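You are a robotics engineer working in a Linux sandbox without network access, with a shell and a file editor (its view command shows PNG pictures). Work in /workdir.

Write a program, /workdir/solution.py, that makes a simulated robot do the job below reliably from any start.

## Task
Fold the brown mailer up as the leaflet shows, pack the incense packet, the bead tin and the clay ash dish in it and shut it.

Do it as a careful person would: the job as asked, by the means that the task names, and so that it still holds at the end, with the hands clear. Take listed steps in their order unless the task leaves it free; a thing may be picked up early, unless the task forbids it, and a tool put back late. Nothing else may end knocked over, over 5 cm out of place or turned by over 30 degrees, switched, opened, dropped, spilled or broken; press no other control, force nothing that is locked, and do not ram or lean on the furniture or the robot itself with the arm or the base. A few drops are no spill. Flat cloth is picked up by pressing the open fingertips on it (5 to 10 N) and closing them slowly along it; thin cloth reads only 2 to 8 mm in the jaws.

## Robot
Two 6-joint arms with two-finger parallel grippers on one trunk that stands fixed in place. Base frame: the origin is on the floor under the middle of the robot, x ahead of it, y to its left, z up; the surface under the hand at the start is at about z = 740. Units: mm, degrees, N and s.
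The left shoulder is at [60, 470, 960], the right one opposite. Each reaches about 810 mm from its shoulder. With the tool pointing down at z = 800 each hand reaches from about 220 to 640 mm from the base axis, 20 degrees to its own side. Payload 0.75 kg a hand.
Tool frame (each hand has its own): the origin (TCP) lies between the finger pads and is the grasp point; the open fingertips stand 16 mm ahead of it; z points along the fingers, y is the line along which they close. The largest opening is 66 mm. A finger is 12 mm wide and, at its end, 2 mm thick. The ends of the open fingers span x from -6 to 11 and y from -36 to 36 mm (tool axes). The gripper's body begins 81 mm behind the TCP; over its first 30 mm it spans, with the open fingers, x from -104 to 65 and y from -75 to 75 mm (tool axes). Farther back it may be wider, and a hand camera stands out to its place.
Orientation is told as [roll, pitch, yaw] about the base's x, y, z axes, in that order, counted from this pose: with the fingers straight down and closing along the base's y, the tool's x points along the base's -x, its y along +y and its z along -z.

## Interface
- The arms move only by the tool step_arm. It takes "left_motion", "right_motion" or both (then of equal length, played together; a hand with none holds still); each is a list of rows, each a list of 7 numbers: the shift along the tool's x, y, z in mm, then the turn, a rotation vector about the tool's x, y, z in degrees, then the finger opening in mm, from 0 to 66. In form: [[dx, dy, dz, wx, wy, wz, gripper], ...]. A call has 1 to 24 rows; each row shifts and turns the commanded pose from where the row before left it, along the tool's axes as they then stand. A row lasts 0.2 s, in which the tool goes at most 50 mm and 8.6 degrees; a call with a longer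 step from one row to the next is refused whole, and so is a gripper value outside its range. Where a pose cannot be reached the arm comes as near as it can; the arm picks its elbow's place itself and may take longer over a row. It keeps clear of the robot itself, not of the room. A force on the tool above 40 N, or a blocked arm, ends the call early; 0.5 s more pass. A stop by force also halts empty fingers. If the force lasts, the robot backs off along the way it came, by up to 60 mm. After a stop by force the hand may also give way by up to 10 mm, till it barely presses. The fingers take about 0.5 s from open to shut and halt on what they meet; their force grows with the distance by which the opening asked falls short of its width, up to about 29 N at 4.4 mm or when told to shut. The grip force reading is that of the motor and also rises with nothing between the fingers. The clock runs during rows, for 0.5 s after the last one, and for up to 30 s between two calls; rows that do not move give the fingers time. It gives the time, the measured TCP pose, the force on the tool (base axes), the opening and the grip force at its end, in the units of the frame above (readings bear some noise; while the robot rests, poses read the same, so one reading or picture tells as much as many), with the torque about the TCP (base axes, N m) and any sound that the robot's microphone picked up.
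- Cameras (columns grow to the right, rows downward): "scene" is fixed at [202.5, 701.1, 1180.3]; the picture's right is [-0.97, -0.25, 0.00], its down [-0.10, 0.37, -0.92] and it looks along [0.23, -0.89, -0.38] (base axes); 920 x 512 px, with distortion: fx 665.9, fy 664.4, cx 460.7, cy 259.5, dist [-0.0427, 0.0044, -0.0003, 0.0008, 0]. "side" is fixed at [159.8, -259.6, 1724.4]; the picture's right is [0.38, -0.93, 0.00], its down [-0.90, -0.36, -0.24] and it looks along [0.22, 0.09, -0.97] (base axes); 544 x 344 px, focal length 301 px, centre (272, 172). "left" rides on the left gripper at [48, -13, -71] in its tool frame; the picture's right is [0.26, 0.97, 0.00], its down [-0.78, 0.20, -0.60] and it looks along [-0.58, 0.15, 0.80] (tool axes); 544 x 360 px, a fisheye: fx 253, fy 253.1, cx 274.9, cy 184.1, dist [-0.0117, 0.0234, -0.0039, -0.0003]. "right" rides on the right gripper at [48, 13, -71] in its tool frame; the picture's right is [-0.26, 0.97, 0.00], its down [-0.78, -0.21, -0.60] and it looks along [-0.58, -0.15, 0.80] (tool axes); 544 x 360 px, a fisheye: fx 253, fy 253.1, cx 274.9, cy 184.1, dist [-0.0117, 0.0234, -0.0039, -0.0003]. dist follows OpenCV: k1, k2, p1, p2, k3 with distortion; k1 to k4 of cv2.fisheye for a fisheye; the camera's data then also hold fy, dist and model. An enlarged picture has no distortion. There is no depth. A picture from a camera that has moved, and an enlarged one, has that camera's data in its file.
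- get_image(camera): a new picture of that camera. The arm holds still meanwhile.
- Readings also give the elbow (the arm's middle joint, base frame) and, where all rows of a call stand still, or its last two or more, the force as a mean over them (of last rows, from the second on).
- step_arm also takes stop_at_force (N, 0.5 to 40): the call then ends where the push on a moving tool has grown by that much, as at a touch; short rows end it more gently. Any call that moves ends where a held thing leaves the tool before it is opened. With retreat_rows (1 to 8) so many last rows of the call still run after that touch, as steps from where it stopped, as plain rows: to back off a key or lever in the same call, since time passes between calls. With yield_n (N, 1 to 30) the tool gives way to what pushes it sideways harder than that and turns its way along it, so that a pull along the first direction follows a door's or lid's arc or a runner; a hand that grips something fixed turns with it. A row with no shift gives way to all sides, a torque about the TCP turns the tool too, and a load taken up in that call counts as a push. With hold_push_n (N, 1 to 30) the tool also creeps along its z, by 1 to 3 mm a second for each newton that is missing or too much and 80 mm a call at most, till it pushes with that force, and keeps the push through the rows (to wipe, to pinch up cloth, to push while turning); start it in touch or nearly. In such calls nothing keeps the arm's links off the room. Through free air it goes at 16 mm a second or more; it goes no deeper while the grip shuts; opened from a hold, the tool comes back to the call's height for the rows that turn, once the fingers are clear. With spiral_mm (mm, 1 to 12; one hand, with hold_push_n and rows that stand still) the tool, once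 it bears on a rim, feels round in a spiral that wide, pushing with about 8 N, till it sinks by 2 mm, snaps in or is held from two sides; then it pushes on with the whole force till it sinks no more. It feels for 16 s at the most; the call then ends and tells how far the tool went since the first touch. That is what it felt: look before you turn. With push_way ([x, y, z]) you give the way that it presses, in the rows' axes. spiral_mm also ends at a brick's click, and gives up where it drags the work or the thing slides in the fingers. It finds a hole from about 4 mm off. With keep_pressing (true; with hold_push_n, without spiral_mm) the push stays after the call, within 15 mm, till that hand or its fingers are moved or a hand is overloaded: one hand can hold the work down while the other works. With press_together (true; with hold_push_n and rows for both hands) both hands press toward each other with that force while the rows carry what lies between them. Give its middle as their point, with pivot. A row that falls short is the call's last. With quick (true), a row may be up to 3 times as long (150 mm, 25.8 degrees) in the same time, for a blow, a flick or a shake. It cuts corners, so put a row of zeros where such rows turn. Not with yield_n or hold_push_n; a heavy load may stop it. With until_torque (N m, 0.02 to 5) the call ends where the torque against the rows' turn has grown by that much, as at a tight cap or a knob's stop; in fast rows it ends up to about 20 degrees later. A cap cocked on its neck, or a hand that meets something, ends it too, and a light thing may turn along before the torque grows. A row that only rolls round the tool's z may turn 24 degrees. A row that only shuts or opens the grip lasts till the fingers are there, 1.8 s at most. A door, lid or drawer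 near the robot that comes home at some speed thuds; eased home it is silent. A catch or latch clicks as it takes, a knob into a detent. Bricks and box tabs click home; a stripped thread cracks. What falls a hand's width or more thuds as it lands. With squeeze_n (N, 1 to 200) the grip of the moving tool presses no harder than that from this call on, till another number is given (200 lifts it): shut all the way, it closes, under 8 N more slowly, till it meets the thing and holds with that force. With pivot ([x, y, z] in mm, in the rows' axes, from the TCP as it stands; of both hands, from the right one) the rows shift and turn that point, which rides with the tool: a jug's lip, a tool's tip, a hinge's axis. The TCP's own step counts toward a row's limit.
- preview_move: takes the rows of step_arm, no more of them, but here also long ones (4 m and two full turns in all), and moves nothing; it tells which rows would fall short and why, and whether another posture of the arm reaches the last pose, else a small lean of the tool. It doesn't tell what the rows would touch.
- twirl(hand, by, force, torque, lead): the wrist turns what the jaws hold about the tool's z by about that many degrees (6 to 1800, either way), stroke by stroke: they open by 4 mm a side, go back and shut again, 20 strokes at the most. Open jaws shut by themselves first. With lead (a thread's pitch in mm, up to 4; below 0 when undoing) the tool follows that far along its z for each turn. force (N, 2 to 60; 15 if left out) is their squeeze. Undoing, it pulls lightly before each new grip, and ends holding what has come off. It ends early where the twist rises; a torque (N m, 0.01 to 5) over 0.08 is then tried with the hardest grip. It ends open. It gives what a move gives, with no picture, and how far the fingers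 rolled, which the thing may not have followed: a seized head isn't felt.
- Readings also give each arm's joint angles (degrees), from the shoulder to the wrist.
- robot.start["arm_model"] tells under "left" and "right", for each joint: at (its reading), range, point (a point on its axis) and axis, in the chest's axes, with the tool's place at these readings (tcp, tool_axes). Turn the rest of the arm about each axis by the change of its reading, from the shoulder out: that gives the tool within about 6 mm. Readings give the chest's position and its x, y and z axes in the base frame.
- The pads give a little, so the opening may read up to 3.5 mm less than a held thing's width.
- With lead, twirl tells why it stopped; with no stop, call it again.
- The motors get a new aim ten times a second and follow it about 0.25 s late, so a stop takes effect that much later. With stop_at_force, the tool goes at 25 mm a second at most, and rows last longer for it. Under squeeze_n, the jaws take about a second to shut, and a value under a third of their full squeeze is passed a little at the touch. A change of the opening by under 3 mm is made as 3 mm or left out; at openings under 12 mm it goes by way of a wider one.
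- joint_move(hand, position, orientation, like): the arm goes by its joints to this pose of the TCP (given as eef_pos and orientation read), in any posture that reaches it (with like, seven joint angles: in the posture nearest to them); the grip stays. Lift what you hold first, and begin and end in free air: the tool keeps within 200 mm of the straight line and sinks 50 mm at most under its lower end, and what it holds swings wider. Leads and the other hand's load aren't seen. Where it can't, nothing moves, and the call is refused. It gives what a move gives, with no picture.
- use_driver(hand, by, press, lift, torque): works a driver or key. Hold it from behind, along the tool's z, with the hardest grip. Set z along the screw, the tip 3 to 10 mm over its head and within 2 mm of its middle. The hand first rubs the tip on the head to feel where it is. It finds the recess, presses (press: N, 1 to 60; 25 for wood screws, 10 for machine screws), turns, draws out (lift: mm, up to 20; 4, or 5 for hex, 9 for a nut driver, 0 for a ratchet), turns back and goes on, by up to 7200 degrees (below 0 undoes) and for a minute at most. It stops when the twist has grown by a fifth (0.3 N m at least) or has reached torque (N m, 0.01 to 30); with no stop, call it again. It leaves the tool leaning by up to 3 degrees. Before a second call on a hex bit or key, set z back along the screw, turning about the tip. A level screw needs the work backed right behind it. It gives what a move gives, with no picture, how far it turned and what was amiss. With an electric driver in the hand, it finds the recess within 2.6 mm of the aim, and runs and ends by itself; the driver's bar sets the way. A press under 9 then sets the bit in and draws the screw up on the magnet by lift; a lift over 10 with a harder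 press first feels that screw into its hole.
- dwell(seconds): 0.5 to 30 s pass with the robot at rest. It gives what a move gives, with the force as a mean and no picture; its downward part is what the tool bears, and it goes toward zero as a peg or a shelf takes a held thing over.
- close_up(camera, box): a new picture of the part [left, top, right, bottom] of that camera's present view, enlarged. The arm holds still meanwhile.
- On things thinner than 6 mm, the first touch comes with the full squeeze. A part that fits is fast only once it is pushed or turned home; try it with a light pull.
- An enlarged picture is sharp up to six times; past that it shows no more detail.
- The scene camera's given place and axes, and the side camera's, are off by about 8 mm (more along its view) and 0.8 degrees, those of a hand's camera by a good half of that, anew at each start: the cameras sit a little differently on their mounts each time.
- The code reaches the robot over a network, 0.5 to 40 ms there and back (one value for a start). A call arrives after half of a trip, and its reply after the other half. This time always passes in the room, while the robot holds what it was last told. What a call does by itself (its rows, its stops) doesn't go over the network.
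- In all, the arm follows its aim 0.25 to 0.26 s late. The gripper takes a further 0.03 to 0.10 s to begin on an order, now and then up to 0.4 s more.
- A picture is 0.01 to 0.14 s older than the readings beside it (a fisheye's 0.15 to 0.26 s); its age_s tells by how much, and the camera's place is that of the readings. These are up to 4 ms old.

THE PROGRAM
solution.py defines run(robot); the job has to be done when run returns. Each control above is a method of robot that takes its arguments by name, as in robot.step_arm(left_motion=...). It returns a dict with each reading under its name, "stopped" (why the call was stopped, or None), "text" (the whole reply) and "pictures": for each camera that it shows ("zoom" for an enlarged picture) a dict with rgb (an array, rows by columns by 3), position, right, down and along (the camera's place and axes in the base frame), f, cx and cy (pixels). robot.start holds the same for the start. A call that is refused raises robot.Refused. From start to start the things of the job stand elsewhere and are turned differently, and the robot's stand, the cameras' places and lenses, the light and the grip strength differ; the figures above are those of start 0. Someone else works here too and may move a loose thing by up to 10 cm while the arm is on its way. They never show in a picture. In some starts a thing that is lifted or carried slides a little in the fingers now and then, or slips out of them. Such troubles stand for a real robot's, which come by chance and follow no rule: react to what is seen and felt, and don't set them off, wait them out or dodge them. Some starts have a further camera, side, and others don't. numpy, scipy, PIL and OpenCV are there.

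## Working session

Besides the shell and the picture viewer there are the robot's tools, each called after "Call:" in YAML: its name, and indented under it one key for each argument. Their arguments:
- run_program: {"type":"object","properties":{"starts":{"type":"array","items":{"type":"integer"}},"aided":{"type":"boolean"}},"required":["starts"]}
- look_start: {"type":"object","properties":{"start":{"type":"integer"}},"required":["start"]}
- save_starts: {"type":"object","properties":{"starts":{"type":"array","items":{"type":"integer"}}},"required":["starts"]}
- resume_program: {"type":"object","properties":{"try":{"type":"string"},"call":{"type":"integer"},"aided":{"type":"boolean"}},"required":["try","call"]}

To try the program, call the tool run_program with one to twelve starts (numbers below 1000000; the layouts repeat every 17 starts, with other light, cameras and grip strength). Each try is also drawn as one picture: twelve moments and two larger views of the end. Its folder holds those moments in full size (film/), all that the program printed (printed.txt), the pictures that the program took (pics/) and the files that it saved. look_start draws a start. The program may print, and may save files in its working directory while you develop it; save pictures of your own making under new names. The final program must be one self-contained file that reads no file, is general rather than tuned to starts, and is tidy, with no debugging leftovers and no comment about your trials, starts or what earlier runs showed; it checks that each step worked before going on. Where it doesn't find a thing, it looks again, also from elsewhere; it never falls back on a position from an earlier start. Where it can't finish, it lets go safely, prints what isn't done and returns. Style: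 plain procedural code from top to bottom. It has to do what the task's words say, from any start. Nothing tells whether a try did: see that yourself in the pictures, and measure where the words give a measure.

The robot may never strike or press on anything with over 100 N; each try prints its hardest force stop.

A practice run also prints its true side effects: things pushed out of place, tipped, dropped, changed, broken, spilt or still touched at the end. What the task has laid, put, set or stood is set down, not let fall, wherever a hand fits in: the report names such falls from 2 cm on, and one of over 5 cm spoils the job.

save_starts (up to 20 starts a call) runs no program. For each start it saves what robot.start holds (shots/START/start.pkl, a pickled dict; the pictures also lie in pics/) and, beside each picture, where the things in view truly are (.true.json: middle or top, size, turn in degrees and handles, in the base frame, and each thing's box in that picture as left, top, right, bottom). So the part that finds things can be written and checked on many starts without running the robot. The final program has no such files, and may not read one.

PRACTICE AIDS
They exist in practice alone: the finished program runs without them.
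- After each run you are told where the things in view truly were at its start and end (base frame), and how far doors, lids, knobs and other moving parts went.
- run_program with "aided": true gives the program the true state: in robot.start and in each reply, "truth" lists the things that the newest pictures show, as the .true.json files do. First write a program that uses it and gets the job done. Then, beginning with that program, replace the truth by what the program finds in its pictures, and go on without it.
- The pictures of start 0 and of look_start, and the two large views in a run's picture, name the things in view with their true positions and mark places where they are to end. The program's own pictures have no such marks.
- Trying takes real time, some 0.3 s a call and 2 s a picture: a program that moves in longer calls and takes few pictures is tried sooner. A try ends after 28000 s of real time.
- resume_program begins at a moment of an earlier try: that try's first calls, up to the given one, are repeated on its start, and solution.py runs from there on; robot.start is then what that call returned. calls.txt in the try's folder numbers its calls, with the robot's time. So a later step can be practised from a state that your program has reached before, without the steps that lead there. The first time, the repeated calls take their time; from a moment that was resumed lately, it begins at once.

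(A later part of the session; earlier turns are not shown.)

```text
truly, at the end (base frame, mm): brown mailer middle [374.0, 23.0, 741.0], turned -91.0 degrees; incense packet middle [379.0, 72.0, 752.0], turned 173.0 degrees; brown mailer inside top [378.0, 23.0, 743.0], turned -91.0 degrees; clay ash dish middle [359.0, 7.0, 751.0], turned 33.0 degrees; brown mailer left wall top middle [375.0, 113.0, 805.0], turned to 83.2 degrees (shut 90.0, open 0.0); brown mailer left front ear middle [344.0, 113.0, 772.0], turned to 89.5 degrees (shut 90.0, open 0.0); brown mailer left outer wall middle [375.0, 116.0, 773.0], turned to 89.6 degrees (shut 90.0, open 0.0); brown mailer left inner wall middle [375.0, 109.0, 774.0], turned to 96.1 degrees (shut 90.0, open 0.0); brown mailer left lid wing middle [376.0, 102.0, 779.0], turned to 95.6 degrees (shut 90.0, open 0.0); brown mailer right wall top middle [372.0, -68.0, 805.0], turned to 84.8 degrees (shut 90.0, open 0.0); brown mailer left back ear middle [404.0, 112.0, 771.0], turned to 89.5 degrees (shut 90.0, open 0.0); clay bough middle [425.0, -505.0, 784.0], turned 0.0 degrees; brown mailer right front ear middle [342.0, -67.0, 772.0], turned to 89.5 degrees (shut 90.0, open 0.0); brown mailer right outer wall middle [372.0, -71.0, 773.0], turned to 89.6 degrees (shut 90.0, open 0.0); brown mailer right inner wall middle [373.0, -64.0, 774.0], turned to 94.5 degrees (shut 90.0, open 0.0); clay trunk middle [370.0, -563.0, 810.0], turned -90.0 degrees
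truly, parts that move: brown mailer front wall turns from 90 (shut) to 0 (open) degrees: 0 at the start, 0 to 150.7 on the way, 89.2 at the end; brown mailer right lid wing turns from 90 (shut) to 0 (open) degrees: 0 at the start, 0 to 157.7 on the way, 93.7 at the end; brown mailer left front ear turns from 90 (shut) to 0 (open) degrees: -0 at the start, -36.4 to 148.2 on the way, 89.5 at the end; brown mailer right back ear turns from 90 (shut) to 0 (open) degrees: 0 at the start, -31.7 to 146.4 on the way, 89.5 at the end; brown mailer right front ear turns from 90 (shut) to 0 (open) degrees: -0 at the start, -36.4 to 145.7 on the way, 89.5 at the end; brown mailer left outer wall turns from 90 (shut) to 0 (open) degrees: -0 at the start, -0.2 to 90.4 on the way, 89.6 at the end; brown mailer right inner wall turns from 90 (shut) to 0 (open) degrees: 0 at the start, 0 to 100.8 on the way, 94.5 at the end; brown mailer right wall top turns from 90 (shut) to 0 (open) degrees: 0 at the start, -1.5 to 99 on the way, 84.8 at the end
The mailer is folded, packed and shut.

start 1014: the program ran to its end; ended at 1207 s after 647 calls; force stops 0; side effects: none; picture: runs/081_start1014/film.png
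truly, at the start (base frame, mm): brown mailer middle [357.0, -81.0, 741.0], turned -72.0 degrees; incense packet middle [496.0, -391.0, 749.0], turned -144.0 degrees; brown mailer inside top [361.0, -80.0, 743.0], turned -72.0 degrees; bead tin middle [443.0, 259.0, 749.0], turned 75.0 degrees; clay ash dish middle [268.0, -304.0, 748.0], turned 34.0 degrees; brown mailer left outer wall middle [319.0, 38.0, 741.0], turned to -0.0 degrees (shut 90.0, open 0.0); brown mailer right inner wall middle [416.0, -266.0, 741.0], turned to 0.0 degrees (shut 90.0, open 0.0); brown mailer left back ear middle [403.0, 53.0, 741.0], turned to 0.0 degrees (shut 90.0, open 0.0); brown mailer left wall top middle [309.0, 71.0, 741.0], turned to 0.0 degrees (shut 90.0, open 0.0); brown mailer right wall top middle [406.0, -234.0, 741.0], turned to 0.0 degrees (shut 90.0, open 0.0); brown mailer left inner wall middle [299.0, 104.0, 741.0], turned to 0.0 degrees (shut 90.0, open 0.0); brown mailer right outer wall middle [395.0, -200.0, 741.0], turned to -0.0 degrees (shut 90.0, open 0.0); brown mailer right front ear middle [311.0, -215.0, 741.0], turned to -0.0 degrees (shut 90.0, open 0.0); brown mailer left front ear middle [243.0, 2.0, 741.0], turned to -0.0 degrees (shut 90.0, open 0.0); brown mailer back wall middle [439.0, -55.0, 741.0], turned to -0.0 degrees (shut 90.0, open 0.0); brown mailer left lid wing middle [487.0, 70.0, 741.0], turned to 0.0 degrees (shut 90.0, open 0.0)
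truly, at the end (base frame, mm): brown mailer middle [383.0, 37.0, 741.0], turned -94.0 degrees; incense packet middle [394.0, 87.0, 752.0], turned -11.0 degrees; brown mailer inside top [387.0, 37.0, 743.0], turned -94.0 degrees; bead tin middle [402.0, -17.0, 752.0], turned -17.0 degrees; clay ash dish middle [367.0, 27.0, 751.0], turned 120.0 degrees; brown mailer left wall top middle [388.0, 127.0, 805.0], turned to 81.7 degrees (shut 90.0, open 0.0); brown mailer left front ear middle [358.0, 129.0, 772.0], turned to 89.5 degrees (shut 90.0, open 0.0); brown mailer left outer wall middle [388.0, 131.0, 773.0], turned to 89.6 degrees (shut 90.0, open 0.0); brown mailer left inner wall middle [388.0, 123.0, 775.0], turned to 97.6 degrees (shut 90.0, open 0.0); brown mailer left lid wing middle [389.0, 118.0, 779.0], turned to 93.2 degrees (shut 90.0, open 0.0); brown mailer left back ear middle [418.0, 125.0, 771.0], turned to 89.5 degrees (shut 90.0, open 0.0); brown mailer right wall top middle [377.0, -53.0, 805.0], turned to 81.2 degrees (shut 90.0, open 0.0); clay bough middle [425.0, -505.0, 784.0], turned 0.0 degrees; clay trunk middle [370.0, -563.0, 810.0], turned -90.0 degrees; brown mailer lid middle [383.0, 37.0, 802.0], turned to 91.3 degrees (shut 90.0, open 0.0); brown mailer right front ear middle [346.0, -51.0, 772.0], turned to 89.5 degrees (shut 90.0, open 0.0)
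truly, parts that move: brown mailer left outer wall turns from 90 (shut) to 0 (open) degrees: -0 at the start, -0.2 to 90.4 on the way, 89.6 at the end; brown mailer right inner wall turns from 90 (shut) to 0 (open) degrees: 0 at the start, 0 to 109.6 on the way, 98.1 at the end; brown mailer left back ear turns from 90 (shut) to 0 (open) degrees: 0 at the start, -30.3 to 147.1 on the way, 89.5 at the end; brown mailer left wall top turns from 90 (shut) to 0 (open) degrees: 0 at the start, -0.8 to 98.8 on the way, 81.7 at the end; brown mailer right wall top turns from 90 (shut) to 0 (open) degrees: 0 at the start, -1 to 98.4 on the way, 81.2 at the end; brown mailer left inner wall turns from 90 (shut) to 0 (open) degrees: 0 at the start, 0 to 110 on the way, 97.6 at the end; brown mailer right outer wall turns from 90 (shut) to 0 (open) degrees: -0 at the start, -0.1 to 90.4 on the way, 89.6 at the end; brown mailer right front ear turns from 90 (shut) to 0 (open) degrees: -0 at the start, -37.4 to 145.5 on the way, 89.5 at the end
The mailer is folded, packed and shut.

start 1015: the program ran to its end; ended at 1231 s after 645 calls; force stops 0; side effects: none; picture: runs/081_start1015/film.png
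truly, at the start (base frame, mm): brown mailer middle [357.0, -145.0, 741.0], turned -97.0 degrees; incense packet middle [308.0, -463.0, 749.0], turned -121.0 degrees; brown mailer inside top [361.0, -146.0, 743.0], turned -97.0 degrees; bead tin middle [405.0, 168.0, 749.0], turned 162.0 degrees; clay ash dish middle [497.0, -410.0, 748.0], turned 48.0 degrees; brown mailer left front ear middle [287.0, -22.0, 741.0], turned to -0.0 degrees (shut 90.0, open 0.0); brown mailer left wall top middle [376.0, 13.0, 741.0], turned to 0.0 degrees (shut 90.0, open 0.0); brown mailer left outer wall middle [372.0, -21.0, 741.0], turned to -0.0 degrees (shut 90.0, open 0.0); brown mailer left inner wall middle [381.0, 47.0, 741.0], turned to 0.0 degrees (shut 90.0, open 0.0); brown mailer front wall middle [273.0, -135.0, 741.0], turned to 0.0 degrees (shut 90.0, open 0.0); brown mailer left back ear middle [454.0, -42.0, 741.0], turned to 0.0 degrees (shut 90.0, open 0.0); brown mailer back wall middle [442.0, -156.0, 741.0], turned to -0.0 degrees (shut 90.0, open 0.0); brown mailer right inner wall middle [334.0, -338.0, 741.0], turned to 0.0 degrees (shut 90.0, open 0.0); brown mailer right wall top middle [338.0, -304.0, 741.0], turned to 0.0 degrees (shut 90.0, open 0.0); brown mailer right outer wall middle [342.0, -269.0, 741.0], turned to -0.0 degrees (shut 90.0, open 0.0); brown mailer right front ear middle [260.0, -248.0, 741.0], turned to -0.0 degrees (shut 90.0, open 0.0)
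truly, at the end (base frame, mm): brown mailer middle [372.0, 35.0, 741.0], turned -91.0 degrees; incense packet middle [375.0, 83.0, 752.0], turned -5.0 degrees; brown mailer inside top [376.0, 35.0, 743.0], turned -91.0 degrees; bead tin middle [393.0, -16.0, 752.0], turned 75.0 degrees; clay ash dish middle [356.0, 25.0, 751.0], turned 168.0 degrees; brown mailer left wall top middle [373.0, 125.0, 805.0], turned to 82.1 degrees (shut 90.0, open 0.0); brown mailer left front ear middle [343.0, 125.0, 772.0], turned to 89.5 degrees (shut 90.0, open 0.0); brown mailer left outer wall middle [374.0, 128.0, 773.0], turned to 89.6 degrees (shut 90.0, open 0.0); brown mailer left inner wall middle [373.0, 121.0, 774.0], turned to 97.2 degrees (shut 90.0, open 0.0); brown mailer left lid wing middle [374.0, 115.0, 779.0], turned to 95.4 degrees (shut 90.0, open 0.0); brown mailer left back ear middle [403.0, 124.0, 771.0], turned to 89.5 degrees (shut 90.0, open 0.0); brown mailer right wall top middle [371.0, -55.0, 805.0], turned to 80.6 degrees (shut 90.0, open 0.0); folded teal t-shirt middle [435.0, 500.0, 771.0], turned -89.0 degrees; brown mailer right front ear middle [340.0, -55.0, 772.0], turned to 89.5 degrees (shut 90.0, open 0.0); brown mailer right outer wall middle [371.0, -59.0, 773.0], turned to 89.6 degrees (shut 90.0, open 0.0); brown mailer lid middle [372.0, 35.0, 802.0], turned to 91.3 degrees (shut 90.0, open 0.0)
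truly, parts that move: brown mailer left front ear turns from 90 (shut) to 0 (open) degrees: -0 at the start, -29.3 to 148.2 on the way, 89.5 at the end; brown mailer left wall top turns from 90 (shut) to 0 (open) degrees: 0 at the start, -0.7 to 98.9 on the way, 82.1 at the end; brown mailer left outer wall turns from 90 (shut) to 0 (open) degrees: -0 at the start, -0.2 to 90.4 on the way, 89.6 at the end; brown mailer left inner wall turns from 90 (shut) to 0 (open) degrees: 0 at the start, 0 to 109.7 on the way, 97.2 at the end; brown mailer front wall turns from 90 (shut) to 0 (open) degrees: 0 at the start, 0 to 149 on the way, 89.2 at the end; brown mailer left back ear turns from 90 (shut) to 0 (open) degrees: 0 at the start, -30.6 to 149.2 on the way, 89.5 at the end; brown mailer back wall turns from 90 (shut) to 0 (open) degrees: -0 at the start, -0 to 92.5 on the way, 91.2 at the end; brown mailer right inner wall turns from 90 (shut) to 0 (open) degrees: 0 at the start, 0 to 103.4 on the way, 98.7 at the end
Not yet done: pry up the left inner wall
The mailer is folded, packed and shut.

start 1016: the program ran to its end; ended at 1232 s after 665 calls; force stops 0; side effects: none; picture: runs/081_start1016/film.png
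truly, at the start (base frame, mm): brown mailer middle [334.0, 12.0, 741.0], turned -72.0 degrees; incense packet middle [500.0, -375.0, 749.0], turned -170.0 degrees; brown mailer inside top [338.0, 13.0, 743.0], turned -72.0 degrees; bead tin middle [446.0, 296.0, 749.0], turned -21.0 degrees; clay ash dish middle [586.0, -210.0, 748.0], turned 59.0 degrees; brown mailer left outer wall middle [295.0, 130.0, 741.0], turned to -0.0 degrees (shut 90.0, open 0.0); brown mailer left back ear middle [378.0, 146.0, 741.0], turned to 0.0 degrees (shut 90.0, open 0.0); brown mailer back wall middle [415.0, 39.0, 741.0], turned to -0.0 degrees (shut 90.0, open 0.0); brown mailer right front ear middle [290.0, -123.0, 741.0], turned to -0.0 degrees (shut 90.0, open 0.0); brown mailer left wall top middle [284.0, 164.0, 741.0], turned to 0.0 degrees (shut 90.0, open 0.0); brown mailer right outer wall middle [373.0, -107.0, 741.0], turned to -0.0 degrees (shut 90.0, open 0.0); brown mailer right wall top middle [384.0, -140.0, 741.0], turned to 0.0 degrees (shut 90.0, open 0.0); brown mailer right inner wall middle [395.0, -173.0, 741.0], turned to 0.0 degrees (shut 90.0, open 0.0); brown mailer left front ear middle [219.0, 93.0, 741.0], turned to -0.0 degrees (shut 90.0, open 0.0); brown mailer left inner wall middle [273.0, 196.0, 741.0], turned to 0.0 degrees (shut 90.0, open 0.0); brown mailer front wall middle [253.0, -15.0, 741.0], turned to 0.0 degrees (shut 90.0, open 0.0)
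truly, at the end (base frame, mm): brown mailer middle [379.0, 38.0, 741.0], turned -92.0 degrees; incense packet middle [380.0, 87.0, 752.0], turned -8.0 degrees; brown mailer inside top [383.0, 37.0, 743.0], turned -92.0 degrees; bead tin middle [401.0, -16.0, 752.0], turned -122.0 degrees; clay ash dish middle [361.0, 23.0, 751.0], turned 87.0 degrees; brown mailer left wall top middle [382.0, 128.0, 805.0], turned to 83.0 degrees (shut 90.0, open 0.0); brown mailer left front ear middle [351.0, 129.0, 772.0], turned to 89.5 degrees (shut 90.0, open 0.0); brown mailer left outer wall middle [382.0, 131.0, 773.0], turned to 89.6 degrees (shut 90.0, open 0.0); clay bough middle [425.0, -455.0, 784.0], turned 0.0 degrees; brown mailer left inner wall middle [382.0, 124.0, 774.0], turned to 96.2 degrees (shut 90.0, open 0.0); brown mailer left lid wing middle [382.0, 117.0, 779.0], turned to 95.0 degrees (shut 90.0, open 0.0); clay trunk middle [370.0, -513.0, 810.0], turned -90.0 degrees; brown mailer left back ear middle [411.0, 127.0, 771.0], turned to 89.5 degrees (shut 90.0, open 0.0); brown mailer right wall top middle [375.0, -53.0, 805.0], turned to 84.7 degrees (shut 90.0, open 0.0); clay wreath middle [467.0, -513.0, 809.0], turned 0.0 degrees; pegged painting block middle [425.0, -485.0, 756.0], turned -90.0 degrees
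truly, parts that move: brown mailer left outer wall turns from 90 (shut) to 0 (open) degrees: -0 at the start, -1.1 to 90.4 on the way, 89.6 at the end; brown mailer left back ear turns from 90 (shut) to 0 (open) degrees: 0 at the start, -30.9 to 145.4 on the way, 89.5 at the end; brown mailer back wall turns from 90 (shut) to 0 (open) degrees: -0 at the start, -0 to 92.5 on the way, 91.2 at the end; brown mailer right front ear turns from 90 (shut) to 0 (open) degrees: -0 at the start, -31.9 to 146 on the way, 89.5 at the end; brown mailer left wall top turns from 90 (shut) to 0 (open) degrees: 0 at the start, -0.9 to 98.8 on the way, 83 at the end; brown mailer right outer wall turns from 90 (shut) to 0 (open) degrees: -0 at the start, -0.2 to 90.4 on the way, 89.6 at the end; brown mailer right wall top turns from 90 (shut) to 0 (open) degrees: 0 at the start, -0.9 to 99 on the way, 84.7 at the end; brown mailer right inner wall turns from 90 (shut) to 0 (open) degrees: 0 at the start, 0 to 102.2 on the way, 94.7 at the end
Not yet done: pry up the right inner wall
The mailer is folded, packed and shut.

start 1017: the program ran to its end; ended at 1207 s after 646 calls; force stops 0; side effects: none; picture: runs/081_start1017/film.png
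truly, at the start (base frame, mm): brown mailer middle [366.0, 60.0, 741.0], turned -110.0 degrees; incense packet middle [389.0, -275.0, 749.0], turned 97.0 degrees; brown mailer inside top [370.0, 58.0, 743.0], turned -110.0 degrees; bead tin middle [435.0, 345.0, 749.0], turned -60.0 degrees; clay ash dish middle [466.0, -223.0, 748.0], turned -9.0 degrees; brown mailer left front ear middle [325.0, 195.0, 741.0], turned to -0.0 degrees (shut 90.0, open 0.0); brown mailer front wall middle [286.0, 89.0, 741.0], turned to 0.0 degrees (shut 90.0, open 0.0); brown mailer right inner wall middle [300.0, -123.0, 741.0], turned to 0.0 degrees (shut 90.0, open 0.0); brown mailer right wall top middle [311.0, -91.0, 741.0], turned to 0.0 degrees (shut 90.0, open 0.0); brown mailer left outer wall middle [408.0, 177.0, 741.0], turned to -0.0 degrees (shut 90.0, open 0.0); brown mailer right outer wall middle [323.0, -58.0, 741.0], turned to -0.0 degrees (shut 90.0, open 0.0); brown mailer left wall top middle [420.0, 210.0, 741.0], turned to 0.0 degrees (shut 90.0, open 0.0); brown mailer right front ear middle [248.0, -19.0, 741.0], turned to -0.0 degrees (shut 90.0, open 0.0); brown mailer left inner wall middle [432.0, 242.0, 741.0], turned to 0.0 degrees (shut 90.0, open 0.0); brown mailer right back ear middle [406.0, -76.0, 741.0], turned to 0.0 degrees (shut 90.0, open 0.0); brown mailer left back ear middle [484.0, 138.0, 741.0], turned to 0.0 degrees (shut 90.0, open 0.0)
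truly, at the end (base frame, mm): brown mailer middle [377.0, 34.0, 741.0], turned -91.0 degrees; incense packet middle [386.0, 84.0, 752.0], turned 172.0 degrees; brown mailer inside top [381.0, 34.0, 743.0], turned -91.0 degrees; bead tin middle [401.0, -17.0, 752.0], turned -159.0 degrees; clay ash dish middle [365.0, 23.0, 751.0], turned 76.0 degrees; clay trunk middle [370.0, -413.0, 810.0], turned -90.0 degrees; clay bough middle [425.0, -355.0, 784.0], turned 0.0 degrees; brown mailer left wall top middle [378.0, 124.0, 805.0], turned to 82.2 degrees (shut 90.0, open 0.0); clay wreath middle [467.0, -413.0, 809.0], turned 0.0 degrees; brown mailer left front ear middle [348.0, 125.0, 772.0], turned to 89.5 degrees (shut 90.0, open 0.0); pegged painting block middle [425.0, -385.0, 756.0], turned -90.0 degrees; brown mailer left outer wall middle [378.0, 128.0, 773.0], turned to 89.6 degrees (shut 90.0, open 0.0); brown mailer left inner wall middle [378.0, 121.0, 774.0], turned to 97.1 degrees (shut 90.0, open 0.0); brown mailer left lid wing middle [379.0, 114.0, 779.0], turned to 95.0 degrees (shut 90.0, open 0.0); brown mailer left back ear middle [408.0, 124.0, 771.0], turned to 89.5 degrees (shut 90.0, open 0.0); brown mailer right wall top middle [376.0, -56.0, 805.0], turned to 80.7 degrees (shut 90.0, open 0.0)
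truly, parts that move: brown mailer left front ear turns from 90 (shut) to 0 (open) degrees: -0 at the start, -32.3 to 148.4 on the way, 89.5 at the end; brown mailer front wall turns from 90 (shut) to 0 (open) degrees: 0 at the start, 0 to 149.7 on the way, 89.2 at the end; brown mailer right inner wall turns from 90 (shut) to 0 (open) degrees: 0 at the start, 0 to 109.4 on the way, 98.6 at the end; brown mailer right wall top turns from 90 (shut) to 0 (open) degrees: 0 at the start, -0.6 to 99.1 on the way, 80.7 at the end; brown mailer left outer wall turns from 90 (shut) to 0 (open) degrees: -0 at the start, -1 to 90.4 on the way, 89.6 at the end; brown mailer right outer wall turns from 90 (shut) to 0 (open) degrees: -0 at the start, -0.1 to 90.4 on the way, 89.6 at the end; brown mailer left wall top turns from 90 (shut) to 0 (open) degrees: 0 at the start, -0.7 to 99.1 on the way, 82.2 at the end; brown mailer right front ear turns from 90 (shut) to 0 (open) degrees: -0 at the start, -32.3 to 147.3 on the way, 89.5 at the end
The mailer is folded, packed and shut.

start 1018: the program ran to its end; ended at 391 s after 228 calls; force stops 0; side effects: none; picture: runs/081_start1018/film.png
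truly, at the start (base frame, mm): brown mailer middle [342.0, -92.0, 741.0], turned -92.0 degrees; incense packet middle [436.0, -360.0, 749.0], turned 11.0 degrees; brown mailer inside top [346.0, -92.0, 743.0], turned -92.0 degrees; bead tin middle [267.0, 169.0, 749.0], turned -30.0 degrees; clay ash dish middle [425.0, -445.0, 748.0], turned 13.0 degrees; clay bough middle [425.0, -555.0, 784.0], turned 0.0 degrees; brown mailer left outer wall middle [348.0, 33.0, 741.0], turned to -0.0 degrees (shut 90.0, open 0.0); brown mailer left wall top middle [349.0, 67.0, 741.0], turned to 0.0 degrees (shut 90.0, open 0.0); clay wreath middle [467.0, -613.0, 809.0], turned 0.0 degrees; clay trunk middle [370.0, -613.0, 810.0], turned -90.0 degrees; brown mailer left inner wall middle [351.0, 102.0, 741.0], turned to 0.0 degrees (shut 90.0, open 0.0); brown mailer left back ear middle [431.0, 18.0, 741.0], turned to 0.0 degrees (shut 90.0, open 0.0); brown mailer left front ear middle [263.0, 25.0, 741.0], turned to -0.0 degrees (shut 90.0, open 0.0); pegged painting block middle [425.0, -585.0, 756.0], turned -90.0 degrees; brown mailer right inner wall middle [334.0, -286.0, 741.0], turned to 0.0 degrees (shut 90.0, open 0.0); brown mailer back wall middle [428.0, -96.0, 741.0], turned to -0.0 degrees (shut 90.0, open 0.0)
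truly, at the end (base frame, mm): brown mailer middle [367.0, 40.0, 742.0], turned -93.0 degrees; incense packet middle [436.0, -360.0, 749.0], turned 11.0 degrees; brown mailer inside top [371.0, 40.0, 743.0], turned -93.0 degrees; bead tin middle [523.0, 228.0, 749.0], turned -30.0 degrees; clay ash dish middle [425.0, -445.0, 748.0], turned 13.0 degrees; brown mailer left inner wall middle [376.0, 233.0, 749.0], turned to 14.4 degrees (shut 90.0, open 0.0); brown mailer left wall top middle [375.0, 200.0, 742.0], turned to -0.7 degrees (shut 90.0, open 0.0); brown mailer left front ear middle [288.0, 158.0, 742.0], turned to 0.1 degrees (shut 90.0, open 0.0); brown mailer right inner wall middle [357.0, -153.0, 749.0], turned to 14.1 degrees (shut 90.0, open 0.0); brown mailer left outer wall middle [373.0, 165.0, 742.0], turned to 0.1 degrees (shut 90.0, open 0.0); folded teal t-shirt middle [385.0, 500.0, 771.0], turned -89.0 degrees; brown mailer right wall top middle [359.0, -120.0, 742.0], turned to -0.8 degrees (shut 90.0, open 0.0); folded teal t-shirt middle [390.0, 507.0, 750.0], turned -91.0 degrees; brown mailer left back ear middle [456.0, 149.0, 742.0], turned to 0.2 degrees (shut 90.0, open 0.0); brown mailer right outer wall middle [360.0, -85.0, 742.0], turned to 0.3 degrees (shut 90.0, open 0.0); brown mailer right front ear middle [277.0, -70.0, 742.0], turned to 0.1 degrees (shut 90.0, open 0.0)
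truly, parts that move: brown mailer left outer wall turns from 90 (shut) to 0 (open) degrees: -0 at the start, -0.2 to 0.1 on the way, 0.1 at the end; brown mailer left wall top turns from 90 (shut) to 0 (open) degrees: 0 at the start, -0.7 to 1.3 on the way, -0.7 at the end; brown mailer left inner wall turns from 90 (shut) to 0 (open) degrees: 0 at the start, 0 to 39.5 on the way, 14.4 at the end; brown mailer left back ear turns from 90 (shut) to 0 (open) degrees: 0 at the start, 0 to 0.2 on the way, 0.2 at the end; brown mailer left front ear turns from 90 (shut) to 0 (open) degrees: -0 at the start, -0 to 0.2 on the way, 0.1 at the end; brown mailer right inner wall turns from 90 (shut) to 0 (open) degrees: 0 at the start, 0 to 40.3 on the way, 14.1 at the end; brown mailer back wall turns from 90 (shut) to 0 (open) degrees: -0 at the start, -0.1 to 0.4 on the way, 0.1 at the end; brown mailer right wall top turns from 90 (shut) to 0 (open) degrees: 0 at the start, -1 to 0.5 on the way, -0.8 at the end
Not yet done: pry up the front wall
Not yet done: pry up the front wall
Not yet done: pry up the front wall
Not yet done: pry up the front wall
Stopped: could not pry up the front wall. Not done: raise its front and back; fold its ears in; roll and lock its sides; pack it; fold its wings; shut it.

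start 1019: the program ran to its end; ended at 1301 s after 700 calls; force stops 0; side effects: none; picture: runs/081_start1019/film.png
truly, at the start (base frame, mm): brown mailer middle [379.0, -41.0, 741.0], turned -128.0 degrees; incense packet middle [375.0, -304.0, 749.0], turned 80.0 degrees; brown mailer inside top [383.0, -43.0, 743.0], turned -128.0 degrees; bead tin middle [403.0, 263.0, 749.0], turned -176.0 degrees; clay ash dish middle [266.0, -305.0, 748.0], turned 52.0 degrees; brown mailer front wall middle [312.0, 11.0, 741.0], turned to 0.0 degrees (shut 90.0, open 0.0); brown mailer left front ear middle [382.0, 101.0, 741.0], turned to -0.0 degrees (shut 90.0, open 0.0); brown mailer left outer wall middle [456.0, 58.0, 741.0], turned to -0.0 degrees (shut 90.0, open 0.0); brown mailer left wall top middle [477.0, 86.0, 741.0], turned to 0.0 degrees (shut 90.0, open 0.0); brown mailer right front ear middle [243.0, -79.0, 741.0], turned to -0.0 degrees (shut 90.0, open 0.0); brown mailer back wall middle [447.0, -93.0, 741.0], turned to -0.0 degrees (shut 90.0, open 0.0); brown mailer left inner wall middle [498.0, 113.0, 741.0], turned to 0.0 degrees (shut 90.0, open 0.0); brown mailer left back ear middle [516.0, -2.0, 741.0], turned to 0.0 degrees (shut 90.0, open 0.0); brown mailer right outer wall middle [303.0, -140.0, 741.0], turned to -0.0 degrees (shut 90.0, open 0.0); brown mailer right lid wing middle [449.0, -228.0, 741.0], turned to 0.0 degrees (shut 90.0, open 0.0); brown mailer right wall top middle [282.0, -167.0, 741.0], turned to 0.0 degrees (shut 90.0, open 0.0)
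truly, at the end (base frame, mm): brown mailer middle [366.0, 29.0, 741.0], turned -91.0 degrees; incense packet middle [375.0, 79.0, 752.0], turned 172.0 degrees; brown mailer inside top [370.0, 29.0, 743.0], turned -91.0 degrees; bead tin middle [392.0, -22.0, 752.0], turned -33.0 degrees; clay ash dish middle [351.0, 18.0, 751.0], turned 142.0 degrees; brown mailer left wall top middle [366.0, 119.0, 805.0], turned to 82.1 degrees (shut 90.0, open 0.0); brown mailer left front ear middle [336.0, 119.0, 772.0], turned to 89.5 degrees (shut 90.0, open 0.0); brown mailer left outer wall middle [366.0, 122.0, 773.0], turned to 89.6 degrees (shut 90.0, open 0.0); brown mailer left inner wall middle [366.0, 115.0, 774.0], turned to 97.2 degrees (shut 90.0, open 0.0); brown mailer left lid wing middle [367.0, 109.0, 779.0], turned to 93.7 degrees (shut 90.0, open 0.0); brown mailer left back ear middle [396.0, 119.0, 771.0], turned to 89.5 degrees (shut 90.0, open 0.0); brown mailer right wall top middle [365.0, -61.0, 805.0], turned to 82.2 degrees (shut 90.0, open 0.0); clay bough middle [425.0, -505.0, 784.0], turned 0.0 degrees; brown mailer right front ear middle [334.0, -61.0, 772.0], turned to 89.5 degrees (shut 90.0, open 0.0); brown mailer right outer wall middle [365.0, -65.0, 773.0], turned to 89.6 degrees (shut 90.0, open 0.0); brown mailer right inner wall middle [365.0, -58.0, 774.0], turned to 97.1 degrees (shut 90.0, open 0.0)
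truly, parts that move: brown mailer front wall turns from 90 (shut) to 0 (open) degrees: 0 at the start, 0 to 150.6 on the way, 89.3 at the end; brown mailer left front ear turns from 90 (shut) to 0 (open) degrees: -0 at the start, -35.6 to 143.9 on the way, 89.5 at the end; brown mailer left outer wall turns from 90 (shut) to 0 (open) degrees: -0 at the start, -0.2 to 90.4 on the way, 89.6 at the end; brown mailer left wall top turns from 90 (shut) to 0 (open) degrees: 0 at the start, -0.9 to 98.7 on the way, 82.1 at the end; brown mailer right front ear turns from 90 (shut) to 0 (open) degrees: -0 at the start, -35.6 to 148.6 on the way, 89.5 at the end; brown mailer back wall turns from 90 (shut) to 0 (open) degrees: -0 at the start, -0 to 92.2 on the way, 91.1 at the end; brown mailer left inner wall turns from 90 (shut) to 0 (open) degrees: 0 at the start, 0 to 109.5 on the way, 97.2 at the end; brown mailer left back ear turns from 90 (shut) to 0 (open) degrees: 0 at the start, -33.5 to 147.8 on the way, 89.5 at the end
The bead tin has slipped out of the fingers.
Not yet done: shut the lid
The mailer is folded, packed and shut.
```

```bash
cd /workdir && ls && wc -l core.py box.py see.py route.py fit.py work.py pack.py steps.py && cat t13.py && ls runs | tail -30
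```

```text
__pycache__
a.png
b.png
blank_raw.png
box.py
build.py
calfit.pkl
chk.py
clear.py
core.py
dev.py
e1.py
ed.py
final.py
fingcams.pkl
fit.py
lib.py
lint.py
lk.py
m_scene.png
m_side.png
mock.py
mont.py
o1.txt
o2.txt
old
pack.py
pics
plot.py
route.py
runs
see.py
shots
solution.py
start0
steps.py
stiff.py
t1.py
t10.py
t11.py
t12.py
t13.py
t14.py
t2.py
t3.py
t4.py
t5.py
t5b.py
t6.py
t7.py
t8.py
t9.py
tr.py
v.sh
vis.py
work.py
  540 core.py
   44 box.py
  106 see.py
  148 route.py
  205 fit.py
  569 work.py
  249 pack.py
  322 steps.py
 2183 total
import pickle,glob,numpy as np
np.set_printoptions(precision=2,suppress=True,linewidth=220)
for d in sorted(glob.glob('runs/07[39]_start*')):
    f=open(d+'/trace.pkl','rb');rows=[]
    while 1:
        try: rows.append(pickle.load(f))
        except EOFError: break
    for what in ('loosen_inner_wall','loosen_front_wall'):
        r=[x for x in rows if what in x[1] and x[1][-2:]==['pry','move']]
        for k in range(0,len(r),4):
            a,b,c=r[k:k+3]
            h='left' if a[2]['left'][4]>50 and a[2]['left'][0][2]<5 else 'right'
            ax=0 if 'front' in what else 1
            print(d[5:],what[7:12],h[0],'press T %.2f F %.0f dz %.1f | shut T %.2f w %.1f gf %.0f | up w %.1f'%(a[2][h][3][ax],a[2][h][2][2],(a[2][h][1]-a[2][h][0])[2],b[2][h][3][ax],b[2][h][4],b[2][h][5],c[2][h][4]),'FAIL' if c[2][h][4]<48 else '')
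073_start5
073_start7
074_start0
075_start0
076_start3
077_start3
078_start3
079_start0
079_start1
079_start10
079_start2
079_start3
079_start4
079_start6
079_start7
079_start8
079_start9
080_start0
081_start1003
081_start1004
081_start1005
081_start1006
081_start1007
081_start1008
081_start1014
081_start1015
081_start1016
081_start1017
081_start1018
081_start1019
```

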